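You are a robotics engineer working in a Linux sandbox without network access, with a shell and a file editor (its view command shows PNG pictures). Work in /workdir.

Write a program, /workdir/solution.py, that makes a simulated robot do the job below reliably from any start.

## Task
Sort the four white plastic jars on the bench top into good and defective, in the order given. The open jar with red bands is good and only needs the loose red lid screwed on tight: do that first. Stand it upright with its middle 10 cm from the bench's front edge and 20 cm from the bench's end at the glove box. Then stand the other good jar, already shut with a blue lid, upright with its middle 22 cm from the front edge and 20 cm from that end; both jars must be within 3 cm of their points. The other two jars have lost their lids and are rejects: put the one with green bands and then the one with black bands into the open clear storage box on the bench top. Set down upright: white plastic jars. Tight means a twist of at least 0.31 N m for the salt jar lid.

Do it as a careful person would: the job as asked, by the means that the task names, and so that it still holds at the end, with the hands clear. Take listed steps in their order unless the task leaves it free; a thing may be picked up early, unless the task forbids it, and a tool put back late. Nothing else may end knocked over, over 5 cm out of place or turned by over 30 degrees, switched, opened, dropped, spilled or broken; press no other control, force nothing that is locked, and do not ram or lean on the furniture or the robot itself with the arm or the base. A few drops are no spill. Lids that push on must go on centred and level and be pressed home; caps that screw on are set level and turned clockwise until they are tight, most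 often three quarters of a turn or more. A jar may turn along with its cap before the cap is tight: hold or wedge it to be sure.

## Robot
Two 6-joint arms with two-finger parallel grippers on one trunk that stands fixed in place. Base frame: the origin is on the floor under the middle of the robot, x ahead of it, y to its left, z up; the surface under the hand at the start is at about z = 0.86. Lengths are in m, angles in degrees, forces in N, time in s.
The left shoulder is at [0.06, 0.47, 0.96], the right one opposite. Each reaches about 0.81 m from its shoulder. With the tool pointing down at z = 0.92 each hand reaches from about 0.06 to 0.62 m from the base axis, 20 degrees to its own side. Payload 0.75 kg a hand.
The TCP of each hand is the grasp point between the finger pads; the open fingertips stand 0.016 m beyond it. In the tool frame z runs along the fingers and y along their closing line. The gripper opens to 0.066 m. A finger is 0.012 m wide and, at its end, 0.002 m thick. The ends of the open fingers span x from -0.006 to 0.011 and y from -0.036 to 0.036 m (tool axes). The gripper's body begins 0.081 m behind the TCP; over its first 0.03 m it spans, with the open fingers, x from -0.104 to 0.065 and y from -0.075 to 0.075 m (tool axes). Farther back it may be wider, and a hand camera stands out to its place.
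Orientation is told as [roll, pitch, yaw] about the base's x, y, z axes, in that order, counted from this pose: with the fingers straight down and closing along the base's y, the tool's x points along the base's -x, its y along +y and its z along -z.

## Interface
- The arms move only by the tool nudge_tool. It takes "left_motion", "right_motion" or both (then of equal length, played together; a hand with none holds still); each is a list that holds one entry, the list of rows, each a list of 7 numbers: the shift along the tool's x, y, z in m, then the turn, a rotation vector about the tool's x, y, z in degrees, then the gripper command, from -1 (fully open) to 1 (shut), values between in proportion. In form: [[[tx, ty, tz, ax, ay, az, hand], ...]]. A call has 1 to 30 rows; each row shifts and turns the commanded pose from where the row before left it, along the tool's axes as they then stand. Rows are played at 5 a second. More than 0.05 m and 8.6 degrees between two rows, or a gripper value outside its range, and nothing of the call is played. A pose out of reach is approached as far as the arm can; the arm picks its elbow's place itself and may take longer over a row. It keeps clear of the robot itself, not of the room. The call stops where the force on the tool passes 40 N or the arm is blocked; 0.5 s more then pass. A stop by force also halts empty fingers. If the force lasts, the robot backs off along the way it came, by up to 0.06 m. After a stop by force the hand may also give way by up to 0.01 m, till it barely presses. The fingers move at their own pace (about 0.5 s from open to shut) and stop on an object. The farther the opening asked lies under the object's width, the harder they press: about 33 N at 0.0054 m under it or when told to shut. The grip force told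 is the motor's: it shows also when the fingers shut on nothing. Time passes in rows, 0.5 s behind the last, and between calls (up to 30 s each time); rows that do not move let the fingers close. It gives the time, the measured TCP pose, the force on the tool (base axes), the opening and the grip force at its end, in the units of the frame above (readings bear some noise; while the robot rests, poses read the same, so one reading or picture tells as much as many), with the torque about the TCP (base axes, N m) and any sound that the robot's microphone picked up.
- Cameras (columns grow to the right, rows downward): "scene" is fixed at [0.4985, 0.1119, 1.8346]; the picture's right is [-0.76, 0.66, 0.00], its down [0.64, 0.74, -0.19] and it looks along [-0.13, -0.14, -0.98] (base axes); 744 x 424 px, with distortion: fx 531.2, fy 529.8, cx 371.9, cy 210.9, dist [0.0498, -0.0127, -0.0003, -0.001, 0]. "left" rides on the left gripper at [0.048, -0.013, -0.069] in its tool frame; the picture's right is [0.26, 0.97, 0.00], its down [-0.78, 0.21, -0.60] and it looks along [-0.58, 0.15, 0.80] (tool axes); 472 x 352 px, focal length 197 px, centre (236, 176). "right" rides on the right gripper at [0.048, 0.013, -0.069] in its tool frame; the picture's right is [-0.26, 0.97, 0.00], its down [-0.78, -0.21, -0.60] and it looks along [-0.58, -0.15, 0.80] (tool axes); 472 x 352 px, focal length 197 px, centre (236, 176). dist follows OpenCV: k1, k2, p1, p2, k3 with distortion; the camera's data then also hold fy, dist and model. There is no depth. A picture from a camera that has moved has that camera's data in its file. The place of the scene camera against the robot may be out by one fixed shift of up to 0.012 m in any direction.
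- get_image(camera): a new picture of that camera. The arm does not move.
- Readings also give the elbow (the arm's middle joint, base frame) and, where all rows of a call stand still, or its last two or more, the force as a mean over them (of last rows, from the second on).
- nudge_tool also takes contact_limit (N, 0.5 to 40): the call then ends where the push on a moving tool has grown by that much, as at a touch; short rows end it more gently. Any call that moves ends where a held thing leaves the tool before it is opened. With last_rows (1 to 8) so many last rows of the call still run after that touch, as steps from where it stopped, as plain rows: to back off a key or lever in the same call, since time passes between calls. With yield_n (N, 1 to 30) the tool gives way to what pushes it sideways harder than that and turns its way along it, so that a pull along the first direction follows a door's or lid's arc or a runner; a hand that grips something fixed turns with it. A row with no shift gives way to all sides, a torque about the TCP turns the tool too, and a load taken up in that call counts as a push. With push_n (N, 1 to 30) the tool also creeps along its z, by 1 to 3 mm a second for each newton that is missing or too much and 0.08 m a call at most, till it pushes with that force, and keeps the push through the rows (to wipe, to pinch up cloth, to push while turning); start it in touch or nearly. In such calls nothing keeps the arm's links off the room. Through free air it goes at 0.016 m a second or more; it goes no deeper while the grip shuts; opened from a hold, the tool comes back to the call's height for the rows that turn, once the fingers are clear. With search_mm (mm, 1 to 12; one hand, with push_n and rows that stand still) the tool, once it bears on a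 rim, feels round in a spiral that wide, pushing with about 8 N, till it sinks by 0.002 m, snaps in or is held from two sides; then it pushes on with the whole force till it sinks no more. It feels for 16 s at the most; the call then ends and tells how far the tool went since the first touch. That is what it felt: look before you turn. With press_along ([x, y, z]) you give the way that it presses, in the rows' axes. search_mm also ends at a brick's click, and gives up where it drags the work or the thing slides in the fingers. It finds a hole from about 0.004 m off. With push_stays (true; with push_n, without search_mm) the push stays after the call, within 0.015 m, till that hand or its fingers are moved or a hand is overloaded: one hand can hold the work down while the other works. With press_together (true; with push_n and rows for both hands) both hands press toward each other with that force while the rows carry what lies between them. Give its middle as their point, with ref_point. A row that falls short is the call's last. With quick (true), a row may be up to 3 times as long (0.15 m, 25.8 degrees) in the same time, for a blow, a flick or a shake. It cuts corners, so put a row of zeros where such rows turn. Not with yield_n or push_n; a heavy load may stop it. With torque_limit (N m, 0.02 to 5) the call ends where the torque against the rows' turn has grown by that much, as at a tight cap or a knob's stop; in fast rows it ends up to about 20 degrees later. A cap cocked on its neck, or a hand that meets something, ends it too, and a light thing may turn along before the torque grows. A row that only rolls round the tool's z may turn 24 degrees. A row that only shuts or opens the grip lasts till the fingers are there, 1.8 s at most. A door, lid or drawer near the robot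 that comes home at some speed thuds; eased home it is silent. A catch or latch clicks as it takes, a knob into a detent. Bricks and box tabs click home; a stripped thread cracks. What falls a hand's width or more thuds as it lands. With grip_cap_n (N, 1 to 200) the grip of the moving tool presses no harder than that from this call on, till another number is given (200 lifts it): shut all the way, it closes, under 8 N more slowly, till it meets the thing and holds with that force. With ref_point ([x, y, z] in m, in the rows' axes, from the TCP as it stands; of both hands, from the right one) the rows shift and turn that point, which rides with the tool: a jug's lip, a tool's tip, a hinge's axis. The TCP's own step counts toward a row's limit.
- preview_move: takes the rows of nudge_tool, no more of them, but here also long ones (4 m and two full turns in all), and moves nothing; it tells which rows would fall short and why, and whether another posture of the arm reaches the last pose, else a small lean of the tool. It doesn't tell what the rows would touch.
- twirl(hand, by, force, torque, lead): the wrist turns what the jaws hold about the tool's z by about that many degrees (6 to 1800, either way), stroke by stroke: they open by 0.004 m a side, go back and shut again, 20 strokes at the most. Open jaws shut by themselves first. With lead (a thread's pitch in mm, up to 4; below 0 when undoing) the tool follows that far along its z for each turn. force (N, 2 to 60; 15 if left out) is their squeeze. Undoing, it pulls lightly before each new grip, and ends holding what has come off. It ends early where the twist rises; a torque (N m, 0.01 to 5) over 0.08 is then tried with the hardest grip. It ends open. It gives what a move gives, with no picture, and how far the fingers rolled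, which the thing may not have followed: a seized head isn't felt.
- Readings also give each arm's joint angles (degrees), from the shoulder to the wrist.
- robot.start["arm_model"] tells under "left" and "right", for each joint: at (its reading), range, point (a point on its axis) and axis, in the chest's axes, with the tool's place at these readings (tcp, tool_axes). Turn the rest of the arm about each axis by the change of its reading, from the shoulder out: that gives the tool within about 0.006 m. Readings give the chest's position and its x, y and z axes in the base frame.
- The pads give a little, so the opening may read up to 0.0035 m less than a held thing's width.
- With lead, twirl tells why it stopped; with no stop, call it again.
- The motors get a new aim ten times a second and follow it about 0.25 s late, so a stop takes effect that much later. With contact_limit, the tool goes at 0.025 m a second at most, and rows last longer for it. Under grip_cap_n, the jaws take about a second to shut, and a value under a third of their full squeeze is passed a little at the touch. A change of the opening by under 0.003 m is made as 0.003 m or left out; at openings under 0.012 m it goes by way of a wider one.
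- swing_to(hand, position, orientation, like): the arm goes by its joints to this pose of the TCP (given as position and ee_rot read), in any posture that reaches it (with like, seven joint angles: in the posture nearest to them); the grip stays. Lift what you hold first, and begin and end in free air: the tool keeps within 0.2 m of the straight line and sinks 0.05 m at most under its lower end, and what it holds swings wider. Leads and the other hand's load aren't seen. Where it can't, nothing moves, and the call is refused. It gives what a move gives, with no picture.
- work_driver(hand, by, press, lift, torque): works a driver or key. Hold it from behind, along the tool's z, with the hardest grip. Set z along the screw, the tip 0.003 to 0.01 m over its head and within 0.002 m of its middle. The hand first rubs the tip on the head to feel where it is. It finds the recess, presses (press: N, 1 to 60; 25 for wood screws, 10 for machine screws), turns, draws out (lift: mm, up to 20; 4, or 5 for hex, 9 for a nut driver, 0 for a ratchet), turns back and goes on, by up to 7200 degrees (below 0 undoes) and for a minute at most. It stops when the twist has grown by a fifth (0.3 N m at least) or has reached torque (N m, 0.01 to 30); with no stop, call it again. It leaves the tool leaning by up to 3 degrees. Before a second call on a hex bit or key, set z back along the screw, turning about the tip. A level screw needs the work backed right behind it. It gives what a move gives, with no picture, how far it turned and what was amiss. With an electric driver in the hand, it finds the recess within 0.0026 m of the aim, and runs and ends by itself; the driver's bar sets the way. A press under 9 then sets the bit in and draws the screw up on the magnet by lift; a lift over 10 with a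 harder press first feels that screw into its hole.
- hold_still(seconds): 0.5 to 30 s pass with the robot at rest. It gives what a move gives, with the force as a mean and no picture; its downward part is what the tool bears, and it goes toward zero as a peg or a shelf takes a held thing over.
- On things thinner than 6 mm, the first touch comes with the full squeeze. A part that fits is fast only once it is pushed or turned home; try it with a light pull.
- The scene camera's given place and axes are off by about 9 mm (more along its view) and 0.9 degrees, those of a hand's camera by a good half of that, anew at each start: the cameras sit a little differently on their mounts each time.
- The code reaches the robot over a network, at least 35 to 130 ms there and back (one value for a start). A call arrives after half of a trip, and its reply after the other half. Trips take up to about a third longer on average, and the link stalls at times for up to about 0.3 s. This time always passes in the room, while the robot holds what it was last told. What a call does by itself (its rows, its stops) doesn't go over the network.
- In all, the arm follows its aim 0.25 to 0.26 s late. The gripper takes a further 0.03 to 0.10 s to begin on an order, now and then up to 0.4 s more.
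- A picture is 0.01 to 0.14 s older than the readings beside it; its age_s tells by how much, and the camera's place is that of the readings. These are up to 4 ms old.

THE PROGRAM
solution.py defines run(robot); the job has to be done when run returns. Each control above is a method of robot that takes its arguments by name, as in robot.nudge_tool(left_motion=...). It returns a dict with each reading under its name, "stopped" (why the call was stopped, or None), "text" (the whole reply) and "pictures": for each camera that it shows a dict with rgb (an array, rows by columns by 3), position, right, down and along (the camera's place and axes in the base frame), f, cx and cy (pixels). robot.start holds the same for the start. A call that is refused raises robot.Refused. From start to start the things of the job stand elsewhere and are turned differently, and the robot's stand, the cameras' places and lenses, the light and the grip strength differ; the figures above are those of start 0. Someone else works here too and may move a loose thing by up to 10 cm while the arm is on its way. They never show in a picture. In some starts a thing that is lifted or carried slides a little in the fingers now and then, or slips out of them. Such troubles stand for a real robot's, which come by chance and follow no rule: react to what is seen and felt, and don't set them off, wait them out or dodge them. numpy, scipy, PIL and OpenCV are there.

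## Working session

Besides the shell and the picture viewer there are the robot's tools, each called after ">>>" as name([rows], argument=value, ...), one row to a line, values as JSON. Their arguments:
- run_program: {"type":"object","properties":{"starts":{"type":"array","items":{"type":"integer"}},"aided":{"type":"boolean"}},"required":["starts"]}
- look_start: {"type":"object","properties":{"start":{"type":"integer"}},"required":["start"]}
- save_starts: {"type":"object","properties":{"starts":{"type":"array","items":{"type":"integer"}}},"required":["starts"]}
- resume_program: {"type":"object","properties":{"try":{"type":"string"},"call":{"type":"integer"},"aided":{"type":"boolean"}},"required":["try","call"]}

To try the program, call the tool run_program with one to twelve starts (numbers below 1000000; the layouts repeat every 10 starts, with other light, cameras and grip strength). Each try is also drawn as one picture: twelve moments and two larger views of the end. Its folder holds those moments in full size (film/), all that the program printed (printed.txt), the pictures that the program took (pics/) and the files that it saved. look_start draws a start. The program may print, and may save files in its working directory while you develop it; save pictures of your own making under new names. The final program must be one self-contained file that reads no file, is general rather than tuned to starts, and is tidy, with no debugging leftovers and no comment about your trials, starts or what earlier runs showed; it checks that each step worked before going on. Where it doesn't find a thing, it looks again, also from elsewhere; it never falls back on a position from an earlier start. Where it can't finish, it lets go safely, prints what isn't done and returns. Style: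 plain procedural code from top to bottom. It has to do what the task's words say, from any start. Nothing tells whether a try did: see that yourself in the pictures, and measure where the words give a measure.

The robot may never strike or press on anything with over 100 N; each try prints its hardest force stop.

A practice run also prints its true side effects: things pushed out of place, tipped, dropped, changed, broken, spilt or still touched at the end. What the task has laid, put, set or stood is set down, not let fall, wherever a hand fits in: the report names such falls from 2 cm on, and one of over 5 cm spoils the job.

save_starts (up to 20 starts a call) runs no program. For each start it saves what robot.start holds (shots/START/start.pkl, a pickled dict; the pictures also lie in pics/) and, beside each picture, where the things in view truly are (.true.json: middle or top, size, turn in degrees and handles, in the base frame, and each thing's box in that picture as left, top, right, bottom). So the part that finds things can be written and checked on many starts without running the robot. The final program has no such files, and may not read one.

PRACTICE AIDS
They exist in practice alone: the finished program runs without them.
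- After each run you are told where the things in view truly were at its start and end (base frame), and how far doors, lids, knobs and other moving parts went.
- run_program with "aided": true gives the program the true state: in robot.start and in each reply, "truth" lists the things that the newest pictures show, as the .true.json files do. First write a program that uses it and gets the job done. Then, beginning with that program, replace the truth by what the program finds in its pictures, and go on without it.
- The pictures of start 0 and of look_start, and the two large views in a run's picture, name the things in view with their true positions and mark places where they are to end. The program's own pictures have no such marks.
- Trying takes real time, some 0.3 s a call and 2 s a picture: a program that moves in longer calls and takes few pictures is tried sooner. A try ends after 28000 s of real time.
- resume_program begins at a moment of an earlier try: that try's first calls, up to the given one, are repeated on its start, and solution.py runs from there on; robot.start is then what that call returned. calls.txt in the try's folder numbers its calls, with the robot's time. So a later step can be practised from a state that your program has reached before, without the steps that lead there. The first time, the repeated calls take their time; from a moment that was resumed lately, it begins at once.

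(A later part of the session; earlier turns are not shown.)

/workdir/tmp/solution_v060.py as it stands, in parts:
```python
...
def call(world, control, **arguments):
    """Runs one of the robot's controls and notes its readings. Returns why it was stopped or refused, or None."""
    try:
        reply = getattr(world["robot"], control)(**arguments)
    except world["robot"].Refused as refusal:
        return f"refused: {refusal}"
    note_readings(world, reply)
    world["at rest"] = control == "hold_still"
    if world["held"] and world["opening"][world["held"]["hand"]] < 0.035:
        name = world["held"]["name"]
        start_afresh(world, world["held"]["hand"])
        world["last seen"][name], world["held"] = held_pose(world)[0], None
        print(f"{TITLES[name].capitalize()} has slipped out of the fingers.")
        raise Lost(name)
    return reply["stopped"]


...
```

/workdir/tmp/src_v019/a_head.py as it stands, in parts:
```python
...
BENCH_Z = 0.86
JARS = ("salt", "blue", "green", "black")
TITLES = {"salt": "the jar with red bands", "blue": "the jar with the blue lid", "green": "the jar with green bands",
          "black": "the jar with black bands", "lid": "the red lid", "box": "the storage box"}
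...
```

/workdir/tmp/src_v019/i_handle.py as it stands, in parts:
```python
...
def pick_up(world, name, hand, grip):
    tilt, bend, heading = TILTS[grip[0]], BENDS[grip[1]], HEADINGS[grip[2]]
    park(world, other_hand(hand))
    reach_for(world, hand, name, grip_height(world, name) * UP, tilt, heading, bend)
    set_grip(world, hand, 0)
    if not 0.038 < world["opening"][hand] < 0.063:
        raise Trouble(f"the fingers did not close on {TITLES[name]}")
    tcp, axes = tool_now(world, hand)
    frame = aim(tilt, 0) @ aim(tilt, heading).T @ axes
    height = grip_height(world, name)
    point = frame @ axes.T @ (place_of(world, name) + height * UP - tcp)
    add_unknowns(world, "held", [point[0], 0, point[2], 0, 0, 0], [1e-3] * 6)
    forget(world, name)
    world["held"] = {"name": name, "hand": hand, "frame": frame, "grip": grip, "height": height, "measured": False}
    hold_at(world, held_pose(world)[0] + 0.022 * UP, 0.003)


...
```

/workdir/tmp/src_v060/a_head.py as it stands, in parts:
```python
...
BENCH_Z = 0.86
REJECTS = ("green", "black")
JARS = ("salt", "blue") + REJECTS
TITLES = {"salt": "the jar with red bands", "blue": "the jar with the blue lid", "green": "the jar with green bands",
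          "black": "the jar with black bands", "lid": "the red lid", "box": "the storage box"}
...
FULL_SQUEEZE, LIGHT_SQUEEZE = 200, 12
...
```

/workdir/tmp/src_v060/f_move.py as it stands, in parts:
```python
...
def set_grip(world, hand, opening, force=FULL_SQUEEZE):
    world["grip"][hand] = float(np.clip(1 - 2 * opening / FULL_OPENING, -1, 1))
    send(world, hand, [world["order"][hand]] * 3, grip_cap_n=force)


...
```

>>> resume_program(try="060_start623", call=412, aided=true)

```text
start 623: the program ran to its end; ended at 490 s after 11 calls; force stops 0; side effects: zirconia jar is still touched; picture: runs/064_start623/film.png
truly, at the start (base frame, m): salt jar middle [0.385, 0.126, 0.906], turned 118.0 degrees; front strip of the bench top [0.42, -0.55, 0.86], turned -90.0 degrees; alumina jar middle [0.541, 0.096, 0.906], turned -33.0 degrees; zirconia jar middle [0.537, -0.053, 0.906], turned -177.0 degrees; top storage box middle [0.396, -0.299, 0.911], turned 109.0 degrees; carbon black jar middle [0.382, -0.084, 0.906], turned -130.0 degrees; salt jar lid middle [0.34, 0.027, 0.868], turned -90.0 degrees; alumina jar lid middle [0.541, 0.096, 0.948], turned -33.0 degrees; airlock door clamp middle [0.693, 0.145, 1.1], turned to -0.0 degrees (shut 0.0, open 90.0); teaspoon middle [0.59, -0.42, 0.867], turned -86.0 degrees; sponge middle [0.61, 0.207, 0.876]; argon refill valve middle [0.683, 0.297, 1.025], turned to -0.0 degrees (shut 0.0, open 90.0); marker pen middle [0.6, 0.367, 0.869], turned -82.0 degrees
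truly, at the end (base frame, m): salt jar middle [0.38, 0.292, 0.906], turned 120.0 degrees; alumina jar middle [0.503, 0.297, 0.906], turned -33.0 degrees; zirconia jar middle [0.447, 0.05, 0.927], turned 153.0 degrees; top storage box middle [0.396, -0.299, 0.911], turned 109.0 degrees; carbon black jar middle [0.382, -0.084, 0.906], turned -130.0 degrees; sponge middle [0.61, 0.207, 0.876]; salt jar lid middle [0.38, 0.292, 0.949], turned 12.0 degrees; alumina jar lid middle [0.503, 0.297, 0.948], turned -33.0 degrees; airlock door clamp middle [0.693, 0.145, 1.1], turned to -0.0 degrees (shut 0.0, open 90.0); argon refill valve middle [0.683, 0.297, 1.025], turned to -0.0 degrees (shut 0.0, open 90.0); marker pen middle [0.6, 0.367, 0.869], turned -82.0 degrees; box lamp button middle [0.707, 0.297, 0.925], slid to -0.0 (shut 0.0, open 0.002); petri dish middle [0.82, -0.02, 0.867], turned -90.0 degrees; vial cap middle [0.82, -0.17, 0.92], turned -104.0 degrees; vial middle [0.82, -0.17, 0.893], turned -104.0 degrees
truly, parts that move: airlock door clamp turns from 0 (shut) to 90 (open) degrees: -0 at the start, -0 to -0 on the way, -0 at the end; argon refill valve turns from 0 (shut) to 90 (open) degrees: -0 at the start, -0 to -0 on the way, -0 at the end; box lamp button slides from 0 (shut) to 2 (open) mm: -0 at the start, -0 to -0 on the way, -0 at the end
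[0.5096, -0.037, 0.8938] [-31.4, 37.1, 50.1] 0.0591 11.0 None [([0.507, -0.051, 0.89], 90, [7.6, -0.5, 12.6])]
[0.5078, -0.036, 0.9322] [-29.1, 37.3, 51.4] 0.0588 22.7 None [([0.505, -0.05, 0.928], 89, [7.5, -0.4, 12.8])]
[0.4918, -0.0064, 0.9402] [-23.6, 17.8, 49.2] 0.0588 22.6 None [([0.488, -0.018, 0.932], 69, [8.2, 0.2, 12.2])]
[0.4708, 0.0241, 0.9399] [-16.2, -1.4, 45.2] 0.0588 22.3 None [([0.468, 0.015, 0.928], 49, [8.7, -1.0, 12.5])]
[0.4496, 0.0547, 0.9403] [-7.2, -19.9, 38.8] 0.0588 22.4 None [([0.448, 0.05, 0.926], 29, [8.8, -1.1, 12.3])]
[0.4488, 0.055, 0.941] [-7.1, -20.1, 38.7] 0.0588 22.2 None [([0.447, 0.05, 0.927], 29, [9.1, -1.3, 11.8])]
```

```bash
cd /workdir && cp tmp/solution_v060.py solution.py
for r in 015 016 018 020 021 033 039 044 050 060; do echo "run $r: $(ls -d runs/${r}_start* | wc -l) tries"; grep -H "slipped\|lies on\|Not done" runs/${r}_start*/printed.txt | sed 's#runs/[0-9]*_start##; s#/printed.txt##; s/The jar with //; s/ out of the fingers.//' | cut -c1-60 | uniq | sed 's/^/     /'; done; grep -n "SQUEEZE\|force=" src/*.py
```

```text
run 015: 6 tries
     112:red bands has slipped
     115:red bands has slipped
run 016: 10 tries
     121:black bands has slipped
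run 018: 4 tries
     142:red bands has slipped
     142:black bands has slipped
     143:Not done: putting the jar with green bands into the box;
run 020: 10 tries
     303:green bands has slipped
run 021: 10 tries
     413:red bands has slipped
     413:green bands has slipped
     413:Not done: putting the jar with green bands into the box;
     418:Not done: screwing the red lid on tight; standing the ja
run 033: 10 tries
     501:red bands has slipped
     501:green bands has slipped
     501:black bands has slipped
     501:Not done: putting the jar with black bands into the box.
     506:red bands has slipped
run 039: 12 tries
     501:black bands has slipped
     514:red bands has slipped
     516:black bands has slipped
     518:black bands has slipped
     518:Not done: putting the jar with black bands into the box.
run 044: 10 tries
     601:Not done: screwing the red lid on tight; standing the ja
run 050: 10 tries
     611:green bands has slipped
     619:green bands has slipped
     619:green bands lies on its side.
     619:Not done: putting the jar with green bands into the box;
run 060: 10 tries
     623:green bands has slipped
     623:green bands lies on its side.
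src/a_head.py:46:FULL_SQUEEZE, LIGHT_SQUEEZE = 200, 12
src/f_move.py:90:def set_grip(world, hand, opening, force=FULL_SQUEEZE):
src/i_handle.py:33:    set_grip(world, hand, 0, LIGHT_SQUEEZE if name in REJECTS else FULL_SQUEEZE)
```

```bash
cd /workdir && python3 - <<'E'
def sub(p,a,b):
    s=open(p).read(); assert a in s,(p,a); open(p,'w').write(s.replace(a,b))
sub('src/a_head.py','FULL_SQUEEZE, LIGHT_SQUEEZE = 200, 12\n','')
sub('src/f_move.py','def set_grip(world, hand, opening, force=FULL_SQUEEZE):','def set_grip(world, hand, opening):')
sub('src/f_move.py',' * 3, grip_cap_n=force)',' * 3)')
sub('src/i_handle.py','set_grip(world, hand, 0, LIGHT_SQUEEZE if name in REJECTS else FULL_SQUEEZE)','set_grip(world, hand, 0)')
sub('src/a_head.py','REJECTS = ("green", "black")\nJARS = ("salt", "blue") + REJECTS\n','JARS = ("salt", "blue", "green", "black")\n')
E
grep -n "REJECTS\|SQUEEZE\|grip_cap" src/*.py; bash build.sh && rm -rf tmp/src_v065 && cp -r src tmp/src_v065 && cp solution.py tmp/solution_v065.py && md5sum solution.py && diff tmp/solution_v060.py solution.py; awk 'length>120' solution.py | wc -l
```

```text
f6574e8cc20a422bb52c8a278d919c79  solution.py
19,20c19
< REJECTS = ("green", "black")
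< JARS = ("salt", "blue") + REJECTS
---
> JARS = ("salt", "blue", "green", "black")
46d44
< FULL_SQUEEZE, LIGHT_SQUEEZE = 200, 12
968c966
< def set_grip(world, hand, opening, force=FULL_SQUEEZE):
---
> def set_grip(world, hand, opening):
970c968
<     send(world, hand, [world["order"][hand]] * 3, grip_cap_n=force)
---
>     send(world, hand, [world["order"][hand]] * 3)
1384c1382
<     set_grip(world, hand, 0, LIGHT_SQUEEZE if name in REJECTS else FULL_SQUEEZE)
---
>     set_grip(world, hand, 0)
0
```

>>> run_program(starts=[630,631,632,633,634,635,636,637,638,639])

```text
start 630: the program ran to its end; ended at 490 s after 438 calls; force stops 0; side effects: none; picture: runs/065_start630/film.png
truly, at the start (base frame, m): salt jar middle [0.401, 0.108, 0.906], turned 127.0 degrees; front strip of the bench top [0.42, -0.6, 0.86], turned -90.0 degrees; alumina jar middle [0.581, 0.082, 0.906], turned -171.0 degrees; zirconia jar middle [0.599, -0.058, 0.906], turned -111.0 degrees; top storage box middle [0.454, -0.302, 0.911], turned 176.0 degrees; carbon black jar middle [0.427, -0.072, 0.906], turned 33.0 degrees; salt jar lid middle [0.375, 0.01, 0.868], turned -90.0 degrees; alumina jar lid middle [0.581, 0.082, 0.948], turned -171.0 degrees; airlock door clamp middle [0.693, 0.095, 1.1], turned to -0.0 degrees (shut 0.0, open 90.0); argon refill valve middle [0.683, 0.247, 1.025], turned to -0.0 degrees (shut 0.0, open 90.0)
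truly, at the end (base frame, m): salt jar middle [0.382, 0.247, 0.906], turned 127.0 degrees; front strip of the bench top [0.42, -0.6, 0.86], turned -90.0 degrees; alumina jar middle [0.502, 0.248, 0.906], turned -122.0 degrees; zirconia jar middle [0.473, -0.259, 0.91], turned -161.0 degrees; top storage box middle [0.454, -0.302, 0.911], turned 176.0 degrees; carbon black jar middle [0.452, -0.347, 0.91], turned 0.0 degrees; salt jar lid middle [0.382, 0.247, 0.949], turned -70.0 degrees; alumina jar lid middle [0.502, 0.248, 0.948], turned -122.0 degrees
truly, parts that move: airlock door clamp turns from 0 (shut) to 90 (open) degrees: -0 at the start, -0 to -0 on the way, -0 at the end; argon refill valve turns from 0 (shut) to 90 (open) degrees: -0 at the start, -0 to -0 on the way, -0 at the end; box lamp button slides from 0 (shut) to 2 (open) mm: -0 at the start, -0 to -0 on the way, -0 at the end; vacuum valve turns from 0 (shut) to 90 (open) degrees: -0 at the start, -0 to -0 on the way, -0 at the end; vacuum pump button slides from 0 (shut) to 2 (open) mm: -0 at the start, -0 to -0 on the way, -0 at the end; airlock door turns from 0 (shut) to 100 (open) degrees: 0 at the start, 0 to 0 on the way, 0 at the end; balance tare button slides from 0 (shut) to 2 (open) mm: -0 at the start, -0 to -0 on the way, -0 at the end; balance left door slides from 0 (shut) to 150 (open) mm: 0 at the start, 0 to 0 on the way, 0 at the end
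The jar with black bands has slipped out of the fingers.
Lost sight of the jar with black bands.
Done.

start 631: the program ran to its end; ended at 374 s after 343 calls; force stops 0; side effects: none; picture: runs/065_start631/film.png
truly, at the start (base frame, m): salt jar middle [0.316, 0.092, 0.906], turned -176.0 degrees; front strip of the bench top [0.37, -0.5, 0.86], turned -90.0 degrees; alumina jar middle [0.515, 0.073, 0.906], turned -114.0 degrees; zirconia jar middle [0.513, -0.062, 0.906], turned -71.0 degrees; top storage box middle [0.342, -0.296, 0.911], turned 24.0 degrees; carbon black jar middle [0.355, -0.083, 0.906], turned -105.0 degrees; alumina jar lid middle [0.515, 0.073, 0.948], turned -114.0 degrees; salt jar lid middle [0.29, 0.0, 0.868], turned -90.0 degrees; airlock door clamp middle [0.643, 0.195, 1.1], turned to -0.0 degrees (shut 0.0, open 90.0); sponge middle [0.56, 0.18, 0.876]; teaspoon middle [0.54, -0.37, 0.867], turned -86.0 degrees; argon refill valve middle [0.633, 0.347, 1.025], turned to -0.0 degrees (shut 0.0, open 90.0); marker pen middle [0.55, 0.34, 0.869], turned -82.0 degrees; balance tare button middle [0.652, -0.4, 0.917], slid to -0.0 (shut 0.0, open 0.002)
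truly, at the end (base frame, m): salt jar middle [0.326, 0.348, 0.906], turned -176.0 degrees; front strip of the bench top [0.37, -0.5, 0.86], turned -90.0 degrees; alumina jar middle [0.448, 0.348, 0.906], turned -114.0 degrees; zirconia jar middle [0.375, -0.33, 0.91], turned -111.0 degrees; top storage box middle [0.342, -0.296, 0.911], turned 24.0 degrees; carbon black jar middle [0.311, -0.26, 0.91], turned -110.0 degrees; salt jar lid middle [0.326, 0.348, 0.949], turned 10.0 degrees; alumina jar lid middle [0.448, 0.348, 0.948], turned -114.0 degrees
truly, parts that move: airlock door clamp turns from 0 (shut) to 90 (open) degrees: -0 at the start, -0 to -0 on the way, -0 at the end; argon refill valve turns from 0 (shut) to 90 (open) degrees: -0 at the start, -0 to -0 on the way, -0 at the end; balance tare button slides from 0 (shut) to 2 (open) mm: -0 at the start, -0 to -0 on the way, -0 at the end; vacuum valve turns from 0 (shut) to 90 (open) degrees: -0 at the start, -0 to -0 on the way, -0 at the end; box lamp button slides from 0 (shut) to 2 (open) mm: -0 at the start, -0 to -0 on the way, -0 at the end; vacuum pump button slides from 0 (shut) to 2 (open) mm: -0 at the start, -0 to -0 on the way, -0 at the end; airlock door turns from 0 (shut) to 100 (open) degrees: 0 at the start, 0 to 0 on the way, 0 at the end; balance left door slides from 0 (shut) to 150 (open) mm: 0 at the start, 0 to 0 on the way, 0 at the end
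Trouble: the jar with black bands has been moved.
Done.

start 632: the program ran to its end; ended at 468 s after 438 calls; force stops 0; side effects: none; picture: runs/065_start632/film.png
truly, at the start (base frame, m): salt jar middle [0.38, 0.015, 0.906], turned -90.0 degrees; front strip of the bench top [0.42, -0.6, 0.86], turned -90.0 degrees; alumina jar middle [0.552, -0.022, 0.906], turned 55.0 degrees; zirconia jar middle [0.538, -0.147, 0.906], turned -94.0 degrees; top storage box middle [0.412, -0.4, 0.911], turned 9.0 degrees; carbon black jar middle [0.396, -0.16, 0.906], turned 6.0 degrees; salt jar lid middle [0.34, -0.065, 0.868], turned -90.0 degrees; alumina jar lid middle [0.552, -0.022, 0.948], turned 55.0 degrees; airlock door clamp middle [0.693, 0.095, 1.1], turned to -0.0 degrees (shut 0.0, open 90.0); sponge middle [0.61, 0.115, 0.876]
truly, at the end (base frame, m): salt jar middle [0.382, 0.248, 0.906], turned -90.0 degrees; front strip of the bench top [0.42, -0.6, 0.86], turned -90.0 degrees; alumina jar middle [0.5, 0.249, 0.906], turned 67.0 degrees; zirconia jar middle [0.422, -0.353, 0.91], turned -94.0 degrees; top storage box middle [0.412, -0.4, 0.911], turned 9.0 degrees; carbon black jar middle [0.405, -0.447, 0.91], turned 7.0 degrees; salt jar lid middle [0.382, 0.248, 0.949], turned 61.0 degrees; alumina jar lid middle [0.5, 0.249, 0.948], turned 67.0 degrees
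truly, parts that move: airlock door clamp turns from 0 (shut) to 90 (open) degrees: -0 at the start, -0 to -0 on the way, -0 at the end; argon refill valve turns from 0 (shut) to 90 (open) degrees: -0 at the start, -0 to -0 on the way, -0 at the end; box lamp button slides from 0 (shut) to 2 (open) mm: -0 at the start, -0 to -0 on the way, -0 at the end; vacuum valve turns from 0 (shut) to 90 (open) degrees: -0 at the start, -0 to -0 on the way, -0 at the end; vacuum pump button slides from 0 (shut) to 2 (open) mm: -0 at the start, -0 to -0 on the way, -0 at the end; airlock door turns from 0 (shut) to 100 (open) degrees: 0 at the start, 0 to 0 on the way, 0 at the end; balance tare button slides from 0 (shut) to 2 (open) mm: -0 at the start, -0 to -0 on the way, -0 at the end; balance left door slides from 0 (shut) to 150 (open) mm: 0 at the start, 0 to 0 on the way, 0 at the end
Done.

start 633: the program ran to its end; ended at 375 s after 333 calls; force stops 0; side effects: none; picture: runs/065_start633/film.png
truly, at the start (base frame, m): salt jar middle [0.385, 0.126, 0.906], turned 118.0 degrees; front strip of the bench top [0.42, -0.55, 0.86], turned -90.0 degrees; alumina jar middle [0.541, 0.096, 0.906], turned -33.0 degrees; zirconia jar middle [0.537, -0.053, 0.906], turned -177.0 degrees; top storage box middle [0.396, -0.299, 0.911], turned 109.0 degrees; carbon black jar middle [0.382, -0.084, 0.906], turned -130.0 degrees; alumina jar lid middle [0.541, 0.096, 0.948], turned -33.0 degrees; salt jar lid middle [0.34, 0.027, 0.868], turned -90.0 degrees; airlock door clamp middle [0.693, 0.145, 1.1], turned to -0.0 degrees (shut 0.0, open 90.0); sponge middle [0.61, 0.207, 0.876]; teaspoon middle [0.59, -0.42, 0.867], turned -86.0 degrees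; argon refill valve middle [0.683, 0.297, 1.025], turned to -0.0 degrees (shut 0.0, open 90.0); marker pen middle [0.6, 0.367, 0.869], turned -82.0 degrees
truly, at the end (base frame, m): salt jar middle [0.38, 0.297, 0.906], turned 118.0 degrees; front strip of the bench top [0.42, -0.55, 0.86], turned -90.0 degrees; alumina jar middle [0.501, 0.297, 0.906], turned -33.0 degrees; zirconia jar middle [0.442, -0.285, 0.91], turned 102.0 degrees; top storage box middle [0.396, -0.299, 0.911], turned 109.0 degrees; carbon black jar middle [0.357, -0.315, 0.91], turned -130.0 degrees; salt jar lid middle [0.38, 0.297, 0.949], turned 9.0 degrees; alumina jar lid middle [0.501, 0.297, 0.948], turned -33.0 degrees
truly, parts that move: airlock door clamp turns from 0 (shut) to 90 (open) degrees: -0 at the start, -0 to -0 on the way, -0 at the end; argon refill valve turns from 0 (shut) to 90 (open) degrees: -0 at the start, -0 to -0 on the way, -0 at the end; box lamp button slides from 0 (shut) to 2 (open) mm: -0 at the start, -0 to -0 on the way, -0 at the end; vacuum valve turns from 0 (shut) to 90 (open) degrees: -0 at the start, -0 to -0 on the way, -0 at the end; vacuum pump button slides from 0 (shut) to 2 (open) mm: -0 at the start, -0 to -0 on the way, -0 at the end; airlock door turns from 0 (shut) to 100 (open) degrees: 0 at the start, 0 to 0 on the way, 0 at the end; balance tare button slides from 0 (shut) to 2 (open) mm: -0 at the start, -0 to -0 on the way, -0 at the end; balance left door slides from 0 (shut) to 150 (open) mm: 0 at the start, 0 to 0 on the way, 0 at the end
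Done.

start 634: the program ran to its end; ended at 665 s after 584 calls; force stops 0; side effects: none; picture: runs/065_start634/film.png
truly, at the start (base frame, m): salt jar middle [0.348, 0.051, 0.906], turned -4.0 degrees; front strip of the bench top [0.37, -0.6, 0.86], turned -90.0 degrees; alumina jar middle [0.513, 0.028, 0.906], turned -12.0 degrees; zirconia jar middle [0.498, -0.108, 0.906], turned -78.0 degrees; top storage box middle [0.333, -0.363, 0.911], turned -144.0 degrees; carbon black jar middle [0.35, -0.146, 0.906], turned -90.0 degrees; salt jar lid middle [0.29, -0.046, 0.868], turned -90.0 degrees; alumina jar lid middle [0.513, 0.028, 0.948], turned -12.0 degrees; airlock door clamp middle [0.643, 0.095, 1.1], turned to -0.0 degrees (shut 0.0, open 90.0); sponge middle [0.56, 0.134, 0.876]; argon refill valve middle [0.633, 0.247, 1.025], turned to -0.0 degrees (shut 0.0, open 90.0); marker pen middle [0.55, 0.294, 0.869], turned -82.0 degrees
truly, at the end (base frame, m): salt jar middle [0.328, 0.251, 0.906], turned -5.0 degrees; front strip of the bench top [0.37, -0.6, 0.86], turned -90.0 degrees; alumina jar middle [0.449, 0.253, 0.906], turned 28.0 degrees; zirconia jar middle [0.374, -0.392, 0.91], turned -78.0 degrees; top storage box middle [0.333, -0.363, 0.911], turned -144.0 degrees; carbon black jar middle [0.308, -0.325, 0.91], turned -121.0 degrees; salt jar lid middle [0.328, 0.251, 0.949], turned 26.0 degrees; alumina jar lid middle [0.449, 0.253, 0.948], turned 28.0 degrees
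truly, parts that move: airlock door clamp turns from 0 (shut) to 90 (open) degrees: -0 at the start, -0 to -0 on the way, -0 at the end; argon refill valve turns from 0 (shut) to 90 (open) degrees: -0 at the start, -0 to -0 on the way, -0 at the end; box lamp button slides from 0 (shut) to 2 (open) mm: -0 at the start, -0 to -0 on the way, -0 at the end; vacuum valve turns from 0 (shut) to 90 (open) degrees: -0 at the start, -0 to -0 on the way, -0 at the end; vacuum pump button slides from 0 (shut) to 2 (open) mm: -0 at the start, -0 to -0 on the way, -0 at the end; airlock door turns from 0 (shut) to 100 (open) degrees: 0 at the start, 0 to 0 on the way, 0 at the end; balance tare button slides from 0 (shut) to 2 (open) mm: -0 at the start, -0 to -0 on the way, -0 at the end; balance left door slides from 0 (shut) to 150 (open) mm: 0 at the start, 0 to 0 on the way, 0 at the end
The jar with black bands has slipped out of the fingers.
Lost sight of the jar with black bands.
The jar with black bands lies on its side.
Lost sight of the jar with black bands.
The jar with black bands lies on its side.
Done.

start 635: the program ran to its end; ended at 370 s after 327 calls; force stops 0; side effects: none; picture: runs/065_start635/film.png
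truly, at the start (base frame, m): salt jar middle [0.395, 0.095, 0.906], turned 139.0 degrees; front strip of the bench top [0.37, -0.6, 0.86], turned -90.0 degrees; alumina jar middle [0.575, 0.072, 0.906], turned -127.0 degrees; zirconia jar middle [0.576, -0.071, 0.906], turned -153.0 degrees; top storage box middle [0.377, -0.314, 0.911], turned -24.0 degrees; carbon black jar middle [0.399, -0.092, 0.906], turned 127.0 degrees; salt jar lid middle [0.348, 0.01, 0.868], turned -90.0 degrees; alumina jar lid middle [0.575, 0.072, 0.948], turned -127.0 degrees; airlock door clamp middle [0.643, 0.095, 1.1], turned to -0.0 degrees (shut 0.0, open 90.0); argon refill valve middle [0.633, 0.247, 1.025], turned to -0.0 degrees (shut 0.0, open 90.0)
truly, at the end (base frame, m): salt jar middle [0.334, 0.249, 0.906], turned 138.0 degrees; front strip of the bench top [0.37, -0.6, 0.86], turned -90.0 degrees; alumina jar middle [0.452, 0.249, 0.906], turned -57.0 degrees; zirconia jar middle [0.36, -0.355, 0.91], turned 168.0 degrees; top storage box middle [0.377, -0.314, 0.911], turned -24.0 degrees; carbon black jar middle [0.392, -0.274, 0.91], turned 123.0 degrees; salt jar lid middle [0.334, 0.249, 0.949], turned 10.0 degrees; alumina jar lid middle [0.452, 0.249, 0.948], turned -57.0 degrees
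truly, parts that move: airlock door clamp turns from 0 (shut) to 90 (open) degrees: -0 at the start, -0 to -0 on the way, -0 at the end; argon refill valve turns from 0 (shut) to 90 (open) degrees: -0 at the start, -0 to -0 on the way, -0 at the end; box lamp button slides from 0 (shut) to 2 (open) mm: -0 at the start, -0 to -0 on the way, -0 at the end; vacuum valve turns from 0 (shut) to 90 (open) degrees: -0 at the start, -0 to -0 on the way, -0 at the end; vacuum pump button slides from 0 (shut) to 2 (open) mm: -0 at the start, -0 to -0 on the way, -0 at the end; airlock door turns from 0 (shut) to 100 (open) degrees: 0 at the start, 0 to 0 on the way, 0 at the end; balance tare button slides from 0 (shut) to 2 (open) mm: -0 at the start, -0 to -0 on the way, -0 at the end; balance left door slides from 0 (shut) to 150 (open) mm: 0 at the start, 0 to 0 on the way, 0 at the end
Done.

start 636: the program ran to its end; ended at 543 s after 511 calls; force stops 0; side effects: none; picture: runs/065_start636/film.png
truly, at the start (base frame, m): salt jar middle [0.465, -0.029, 0.906], turned 161.0 degrees; front strip of the bench top [0.52, -0.6, 0.86], turned -90.0 degrees; alumina jar middle [0.654, -0.064, 0.906], turned 149.0 degrees; zirconia jar middle [0.683, -0.2, 0.906], turned -48.0 degrees; top storage box middle [0.501, -0.414, 0.911], turned -53.0 degrees; carbon black jar middle [0.49, -0.224, 0.906], turned -174.0 degrees; salt jar lid middle [0.44, -0.117, 0.868], turned -90.0 degrees; alumina jar lid middle [0.654, -0.064, 0.948], turned 149.0 degrees
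truly, at the end (base frame, m): salt jar middle [0.478, 0.249, 0.906], turned 161.0 degrees; front strip of the bench top [0.52, -0.6, 0.86], turned -90.0 degrees; alumina jar middle [0.599, 0.246, 0.906], turned 159.0 degrees; zirconia jar middle [0.547, -0.4, 0.91], turned -79.0 degrees; top storage box middle [0.501, -0.414, 0.911], turned -53.0 degrees; carbon black jar middle [0.466, -0.443, 0.91], turned -173.0 degrees; salt jar lid middle [0.478, 0.249, 0.949], turned 19.0 degrees
truly, parts that move: airlock door clamp turns from 0 (shut) to 90 (open) degrees: -0 at the start, -0 to -0 on the way, -0 at the end; argon refill valve turns from 0 (shut) to 90 (open) degrees: -0 at the start, -0 to -0 on the way, -0 at the end; box lamp button slides from 0 (shut) to 2 (open) mm: -0 at the start, -0 to -0 on the way, -0 at the end; vacuum valve turns from 0 (shut) to 90 (open) degrees: -0 at the start, -0 to -0 on the way, -0 at the end; vacuum pump button slides from 0 (shut) to 2 (open) mm: -0 at the start, -0 to -0 on the way, -0 at the end; airlock door turns from 0 (shut) to 100 (open) degrees: 0 at the start, 0 to 0 on the way, 0 at the end; balance tare button slides from 0 (shut) to 2 (open) mm: -0 at the start, -0 to -0 on the way, -0 at the end; balance left door slides from 0 (shut) to 150 (open) mm: 0 at the start, 0 to 0 on the way, 0 at the end
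Trouble: the jar with green bands has been moved.
Done.

start 637: the program ran to its end; ended at 549 s after 490 calls; force stops 0; side effects: none; picture: runs/065_start637/film.png
truly, at the start (base frame, m): salt jar middle [0.431, 0.19, 0.906], turned 25.0 degrees; front strip of the bench top [0.37, -0.5, 0.86], turned -90.0 degrees; alumina jar middle [0.609, 0.154, 0.906], turned -14.0 degrees; zirconia jar middle [0.584, 0.044, 0.906], turned -127.0 degrees; top storage box middle [0.428, -0.154, 0.911], turned 80.0 degrees; carbon black jar middle [0.441, 0.022, 0.906], turned 106.0 degrees; salt jar lid middle [0.385, 0.11, 0.868], turned -90.0 degrees; airlock door clamp middle [0.643, 0.195, 1.1], turned to -0.0 degrees (shut 0.0, open 90.0); argon refill valve middle [0.633, 0.347, 1.025], turned to -0.0 degrees (shut 0.0, open 90.0); alumina jar lid middle [0.609, 0.154, 0.948], turned -14.0 degrees; teaspoon middle [0.54, -0.37, 0.867], turned -86.0 degrees; vacuum valve middle [0.633, 0.482, 1.025], turned to -0.0 degrees (shut 0.0, open 90.0); box lamp button middle [0.657, 0.347, 0.925], slid to -0.0 (shut 0.0, open 0.002); balance tare button middle [0.652, -0.4, 0.917], slid to -0.0 (shut 0.0, open 0.002); sponge middle [0.655, 0.29, 0.877]
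truly, at the end (base frame, m): salt jar middle [0.328, 0.352, 0.906], turned 24.0 degrees; front strip of the bench top [0.37, -0.5, 0.86], turned -90.0 degrees; alumina jar middle [0.448, 0.352, 0.906], turned 60.0 degrees; zirconia jar middle [0.475, -0.147, 0.91], turned -115.0 degrees; top storage box middle [0.428, -0.154, 0.911], turned 80.0 degrees; carbon black jar middle [0.384, -0.146, 0.91], turned 122.0 degrees; salt jar lid middle [0.328, 0.352, 0.949], turned 9.0 degrees; alumina jar lid middle [0.448, 0.352, 0.948], turned 60.0 degrees
truly, parts that move: airlock door clamp turns from 0 (shut) to 90 (open) degrees: -0 at the start, -0 to -0 on the way, -0 at the end; argon refill valve turns from 0 (shut) to 90 (open) degrees: -0 at the start, -0 to -0 on the way, -0 at the end; vacuum valve turns from 0 (shut) to 90 (open) degrees: -0 at the start, -0 to -0 on the way, -0 at the end; box lamp button slides from 0 (shut) to 2 (open) mm: -0 at the start, -0 to -0 on the way, -0 at the end; balance tare button slides from 0 (shut) to 2 (open) mm: -0 at the start, -0 to -0 on the way, -0 at the end; vacuum pump button slides from 0 (shut) to 2 (open) mm: -0 at the start, -0 to -0 on the way, -0 at the end; airlock door turns from 0 (shut) to 100 (open) degrees: 0 at the start, 0 to 0 on the way, 0 at the end; balance left door slides from 0 (shut) to 150 (open) mm: 0 at the start, 0 to 0 on the way, 0 at the end
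The jar with green bands has slipped out of the fingers.
Lost sight of the jar with green bands.
Done.

start 638: the program ran to its end; ended at 411 s after 375 calls; force stops 0; side effects: none; picture: runs/065_start638/film.png
truly, at the start (base frame, m): salt jar middle [0.42, 0.195, 0.906], turned 80.0 degrees; front strip of the bench top [0.37, -0.5, 0.86], turned -90.0 degrees; alumina jar middle [0.592, 0.177, 0.906], turned 118.0 degrees; zirconia jar middle [0.625, 0.019, 0.906], turned -156.0 degrees; top storage box middle [0.355, -0.239, 0.911], turned -3.0 degrees; carbon black jar middle [0.443, 0.008, 0.906], turned -99.0 degrees; salt jar lid middle [0.376, 0.11, 0.868], turned -90.0 degrees; airlock door clamp middle [0.643, 0.195, 1.1], turned to -0.0 degrees (shut 0.0, open 90.0); argon refill valve middle [0.633, 0.347, 1.025], turned to -0.0 degrees (shut 0.0, open 90.0); alumina jar lid middle [0.592, 0.177, 0.948], turned 118.0 degrees; teaspoon middle [0.54, -0.37, 0.867], turned -86.0 degrees; vacuum valve middle [0.633, 0.482, 1.025], turned to -0.0 degrees (shut 0.0, open 90.0); box lamp button middle [0.657, 0.347, 0.925], slid to -0.0 (shut 0.0, open 0.002); sponge middle [0.646, 0.29, 0.877]; balance tare button middle [0.652, -0.4, 0.917], slid to -0.0 (shut 0.0, open 0.002)
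truly, at the end (base frame, m): salt jar middle [0.324, 0.347, 0.906], turned 80.0 degrees; alumina jar middle [0.442, 0.35, 0.906], turned -177.0 degrees; zirconia jar middle [0.373, -0.196, 0.91], turned 165.0 degrees; top storage box middle [0.355, -0.239, 0.911], turned -3.0 degrees; carbon black jar middle [0.354, -0.284, 0.91], turned -149.0 degrees; salt jar lid middle [0.324, 0.347, 0.949], turned 10.0 degrees; alumina jar lid middle [0.442, 0.35, 0.948], turned -177.0 degrees
truly, parts that move: airlock door clamp turns from 0 (shut) to 90 (open) degrees: -0 at the start, -0 to -0 on the way, -0 at the end; argon refill valve turns from 0 (shut) to 90 (open) degrees: -0 at the start, -0 to -0 on the way, -0 at the end; vacuum valve turns from 0 (shut) to 90 (open) degrees: -0 at the start, -0 to -0 on the way, -0 at the end; box lamp button slides from 0 (shut) to 2 (open) mm: -0 at the start, -0 to -0 on the way, -0 at the end; balance tare button slides from 0 (shut) to 2 (open) mm: -0 at the start, -0 to -0 on the way, -0 at the end; vacuum pump button slides from 0 (shut) to 2 (open) mm: -0 at the start, -0 to -0 on the way, -0 at the end; airlock door turns from 0 (shut) to 100 (open) degrees: 0 at the start, 0 to 0 on the way, 0 at the end; balance left door slides from 0 (shut) to 150 (open) mm: 0 at the start, 0 to 0 on the way, 0 at the end
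Done.

start 639: the program ran to its end; ended at 385 s after 360 calls; force stops 0; side effects: none; picture: runs/065_start639/film.png
truly, at the start (base frame, m): salt jar middle [0.344, 0.125, 0.906], turned 82.0 degrees; front strip of the bench top [0.37, -0.5, 0.86], turned -90.0 degrees; alumina jar middle [0.522, 0.091, 0.906], turned -101.0 degrees; zirconia jar middle [0.519, -0.036, 0.906], turned 43.0 degrees; top storage box middle [0.367, -0.199, 0.911], turned -80.0 degrees; carbon black jar middle [0.35, -0.029, 0.906], turned -8.0 degrees; salt jar lid middle [0.29, 0.044, 0.868], turned -90.0 degrees; alumina jar lid middle [0.522, 0.091, 0.948], turned -101.0 degrees; airlock door clamp middle [0.643, 0.195, 1.1], turned to -0.0 degrees (shut 0.0, open 90.0); teaspoon middle [0.54, -0.37, 0.867], turned -86.0 degrees; sponge middle [0.56, 0.224, 0.876]; argon refill valve middle [0.633, 0.347, 1.025], turned to -0.0 degrees (shut 0.0, open 90.0); marker pen middle [0.55, 0.384, 0.869], turned -82.0 degrees; balance tare button middle [0.652, -0.4, 0.917], slid to -0.0 (shut 0.0, open 0.002)
truly, at the end (base frame, m): salt jar middle [0.332, 0.349, 0.906], turned 80.0 degrees; front strip of the bench top [0.37, -0.5, 0.86], turned -90.0 degrees; alumina jar middle [0.451, 0.35, 0.906], turned -81.0 degrees; zirconia jar middle [0.41, -0.175, 0.91], turned 83.0 degrees; top storage box middle [0.367, -0.199, 0.911], turned -80.0 degrees; carbon black jar middle [0.324, -0.205, 0.91], turned -8.0 degrees; salt jar lid middle [0.332, 0.349, 0.949], turned 7.0 degrees; alumina jar lid middle [0.451, 0.35, 0.948], turned -81.0 degrees
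truly, parts that move: airlock door clamp turns from 0 (shut) to 90 (open) degrees: -0 at the start, -0 to -0 on the way, -0 at the end; argon refill valve turns from 0 (shut) to 90 (open) degrees: -0 at the start, -0 to -0 on the way, -0 at the end; balance tare button slides from 0 (shut) to 2 (open) mm: -0 at the start, -0 to -0 on the way, -0 at the end; box lamp button slides from 0 (shut) to 2 (open) mm: -0 at the start, -0 to -0 on the way, -0 at the end; vacuum valve turns from 0 (shut) to 90 (open) degrees: -0 at the start, -0 to -0 on the way, -0 at the end; vacuum pump button slides from 0 (shut) to 2 (open) mm: -0 at the start, -0 to -0 on the way, -0 at the end; airlock door turns from 0 (shut) to 100 (open) degrees: 0 at the start, 0 to 0 on the way, 0 at the end; balance left door slides from 0 (shut) to 150 (open) mm: 0 at the start, 0 to 0 on the way, 0 at the end
Done.
```

```bash
cd /workdir && md5sum solution.py && wc -l solution.py && ls runs | grep 065 && python3 -m py_compile solution.py && echo ok; grep -n "open(\|truth\|pickle\|imwrite" solution.py | head
```

```text
f6574e8cc20a422bb52c8a278d919c79  solution.py
1862 solution.py
065_start630
065_start631
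065_start632
065_start633
065_start634
065_start635
065_start636
065_start637
065_start638
065_start639
ok
```

```bash
cd /workdir && for s in 630 632 634; do echo "=== $s"; ls runs/065_start$s; cat runs/065_start$s/printed.txt | tail -40; done
```

```text
=== 630
calls.txt
film
film.png
pics
printed.txt
solution.py
The jar with black bands has slipped out of the fingers.
Lost sight of the jar with black bands.
Done.
=== 632
calls.txt
film
film.png
pics
printed.txt
solution.py
Done.
=== 634
calls.txt
film
film.png
pics
printed.txt
solution.py
The jar with black bands has slipped out of the fingers.
Lost sight of the jar with black bands.
The jar with black bands lies on its side.
Lost sight of the jar with black bands.
The jar with black bands lies on its side.
Done.
```

View /workdir/runs/065_start634/film.png

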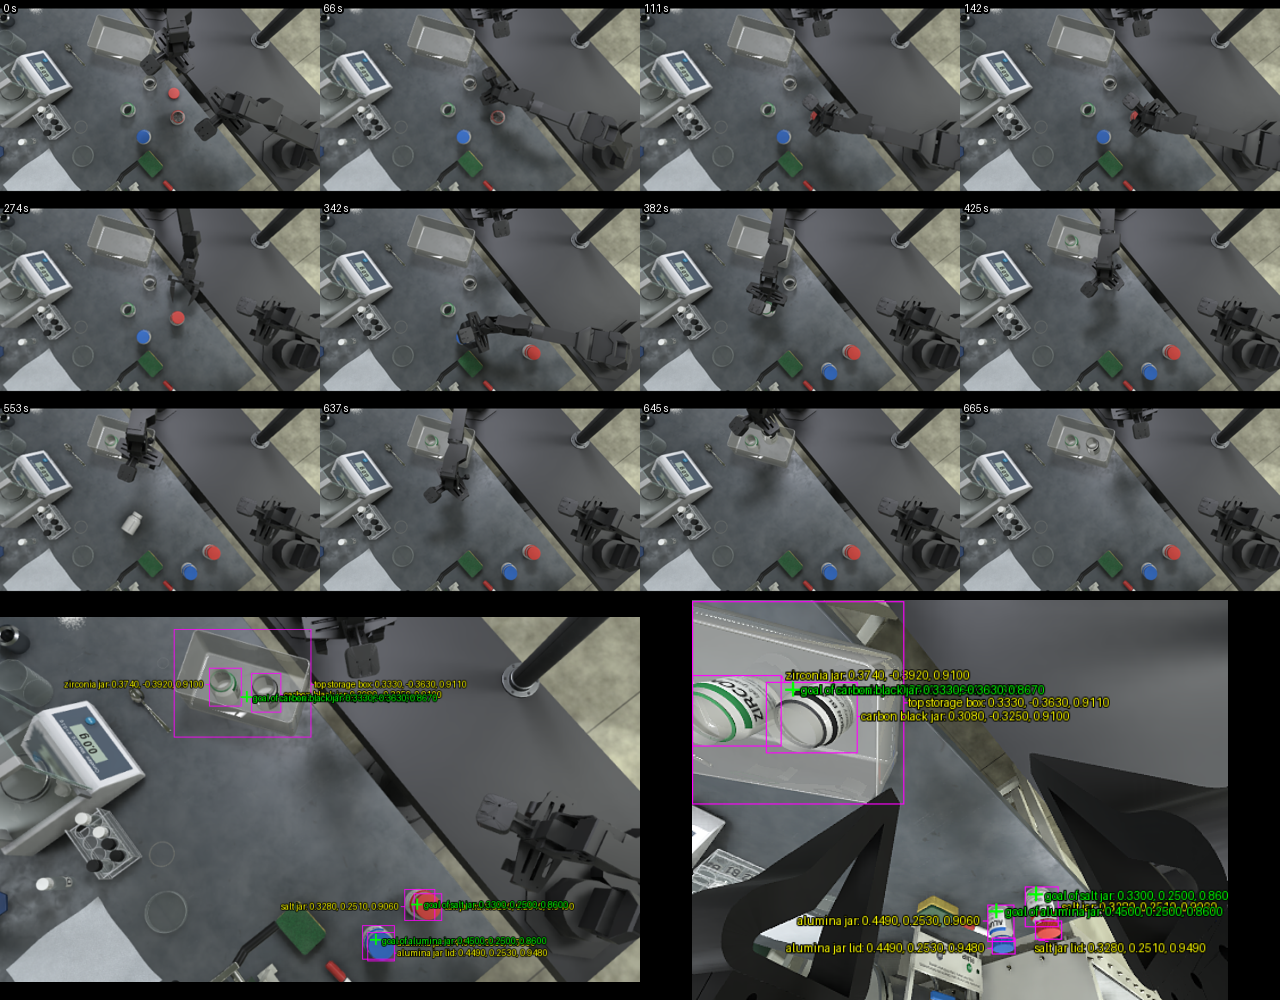

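```bash
cd /workdir && cat build.sh; ls; ls tmp | tail -40; head -5 runs/065_start630/calls.txt | cut -c1-300; wc -l runs/065_start63*/calls.txt; grep -n "^def " solution.py
```

```text
cd /workdir; cat src/*.py $@ > solution.py; python3 -c "import ast;ast.parse(open('solution.py').read())"
__pycache__
an1.py
an10.py
an2.py
an3.py
an4.py
an5.py
an6.py
an7.py
an8.py
an9.py
build.sh
chk.py
dbg.py
exp.py
exp2.py
exp3.py
inj.py
inj2.py
inj3.py
kin.py
mont.py
off.py
pics
pm.py
runs
sheet.py
shots
solution.py
src
start0
t1.py
t10.py
t11.py
t12.py
t13.py
t14.py
t2.py
t20.py
t21.py
t22.py
t23.py
t24.py
t25.py
t3.py
t4.py
t5.py
t6.py
t7.py
t8.py
t9.py
tidy1.py
tmp
vis0.py
solution_v065.py
src_v014
src_v016
src_v017
src_v018
src_v019
src_v039
src_v043
src_v044
src_v049
src_v060
src_v065
sv0.png
sv1.png
sv15.png
sv16.png
sv2.png
sv3.png
sv4.png
sv6.png
sv7.png
sv8.png
sv9.png
t23_1.txt
t23_2.txt
t25_1.txt
t25_2.txt
t3.txt
w0.pkl
w1.pkl
w15.pkl
w16.pkl
w2.pkl
w3.pkl
w4.pkl
w518.pkl
w6.pkl
w7.pkl
w8.pkl
w9.pkl
1 1.4 s swing_to
2 2.8 s swing_to
3 4.2 s swing_to
4 5.3 s hold_still
5 5.3 s get_image
  438 runs/065_start630/calls.txt
  343 runs/065_start631/calls.txt
  438 runs/065_start632/calls.txt
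  333 runs/065_start633/calls.txt
  584 runs/065_start634/calls.txt
  327 runs/065_start635/calls.txt
  511 runs/065_start636/calls.txt
  490 runs/065_start637/calls.txt
  375 runs/065_start638/calls.txt
  360 runs/065_start639/calls.txt
 4199 total
57:def turn(axis, angle):
69:def from_vector(vector):
73:def to_vector(matrix):
77:def apply(matrix, vector):
81:def wrap(angle):
85:def length(vector):
89:def aim(tilt, heading):
94:def leaning(pitch, yaw):
99:def forward(q):
109:def inverse(tcp, axes, bend):
125:def joints_near(tcp, axes, guess):
136:def arm_errors(world, hand):
141:def true_tool(world, hand, q, errors=None):
149:def true_joints(world, hand, tcp, axes, bend):
156:def tool_now(world, hand):
162:def add_unknowns(world, name, value, spread):
171:def in_box(world, places, margin=0.0):
178:def standing_at(world, place):
183:def note_place(world, name, place, spread=0.01, gripped=False):
194:def forget(world, name):
202:def pose_in(world, slot):
206:def place_of(world, name):
210:def spot_of(world, name):
215:def things(world):
219:def camera_pose(world, view, errors=None):
232:def project(view, pose, points):
245:def linearise(world, view, edges):
271:def evidence(world, view, edges, tolerance=0.6):
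289:def knowledge(world):
300:def make_view(world, camera, picture):
331:def cover(mask, pixels):
335:def mark_pale(world, view):
348:def fingertips(opening):
352:def hide_robot(world, view):
374:def sample(image, pixels):
378:def pixel_index(view, pixels):
383:def in_sight(view, pixels):
387:def lathe(profile, count, lift=0.0):
392:def solids(world, name, count=72):
411:def outward(pixels, middle):
417:def finger_edges(world, view):
430:def collar_edges(view, pose, origin, axes):
443:def outlines(world, view, names):
490:def either_way(view, channel, pixels, drop):
497:def measure(view, edges, reach):
517:def contrast(view, channel, pixels, normals, blur):
527:def rough_fit(world, view, names, covariance):
556:def shares_found(edges):
567:def take_in(world, view, names, least=0.5):
596:def likeness(world, view, name, places):
625:def suitability(world, views, name, places):
630:def from_corner(world, places):
635:def to_base(world, offsets):
639:def search(world, views, name, near=None, besides=()):
675:def edge_score(world, views, points, inward):
690:def find_corner(world, views):
728:def arm_spheres(world, hand, q, opening):
743:def blocks(world, skip):
759:def room_gaps(world, centres, radii, skip):
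776:def other_hand(hand):
780:def clearance(world, hand, q, skip=(), other=None):
809:def note_readings(world, reply):
818:def new_world(robot):
850:def call(world, control, **arguments):
867:def look(world, camera):
879:def softness(q):
886:def start_afresh(world, hand):
893:def send(world, hand, orders, **options):
912:def follow(world, hand, path, **options):
923:def settle(world, hand, within=0.001, tries=8):
943:def relax(world, hand):
949:def line(world, hand, tcp, axes, step=0.015):
958:def slide(world, hand, tcp, axes, step=0.015, **options):
966:def set_grip(world, hand, opening):
971:def joint_line(start, end):
975:def free_way(world, hand, goal):
1006:def travel(world, hand, goal):
1024:def home(hand):
1029:def park(world, hand):
1039:def viewpoints(world, hand, target, again):
1055:def see_fingers(world, view):
1063:def glimpse(world, view, name, least):
1070:def locate(world, views, name):
1090:def move_contents(world):
1098:def survey(world, names, again=False):
1137:def watch_box(world):
1151:def see_held(world, view):
1172:def follow_up(world, views, name):
1190:def inspect(world, camera, wanted=None):
1217:def grip_height(world, name):
1222:def grip_joints(world, hand, point, axes, bend, back=0.0):
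1227:def strain(world, hand, q, skip, margin=1.0, other=None):
1236:def reach_costs(world, hand, point, axes, bend, skip, margin):
1242:def grip_costs(world, hand, name, foot, margin=1.0):
1253:def route(world, name, start, end):
1274:def plan_carry(world, hand, name, start, pick_costs, targets, margin=1.0):
1297:def plan_move(world, name, start, targets, margin=1.0):
1304:def free_spots(world, name, near, room=0.045):
1312:def plan_next_move(world, name, targets):
1336:def targets_for(world, name, goal):
1352:def move_to(world, hand, tcp, axes, within, tries=8):
1358:def reach_for(world, hand, name, offset, axes, bend, stages=(HOVER, 0.04, 0.0)):
1371:def back_off(world, hand):
1381:def close_on(world, hand, name):
1387:def let_go(world, hand, name, place):
1399:def pick_up(world, name, hand, grip):
1414:def in_hand(world):
1420:def held_pose(world):
1428:def hold_at(world, target, within, tries=8):
1435:def carry(world, goal):
1462:def sink(world, target, short):
1468:def press_level(world, hand):
1475:def seat_lid(world, mouth, attempt):
1489:def stand_down(world, target):
1497:def put_down(world, goal):
1514:def look_into_box(world, hand, name):
1526:def bring(world, name, goal):
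1545:def plan_tightening(world, site, margin):
1570:def make_room(world, margin):
1581:def roll(world, hand, angle, rows, **options):
1594:def screw(world, hand):
1619:def tighten(world):
1649:def body_point(place, pitch):
1653:def body_costs(world, hand, name, place, pitch, yaws, grips, bend, margin):
1659:def turning_way(world, name, plan, margin):
1674:def plan_righting(world, name):
1701:def clear_around(world, name):
1717:def turn_over(world, name, plan):
1742:def stand_up(world, name):
1757:def cap(world):
1766:def stand(world, name, from_front):
1774:def reject(world, name):
1781:def missing(world):
1785:def find_everything(world):
1801:def free_hands(world):
1825:def persist(world, step, *arguments):
1848:def run(robot):
```

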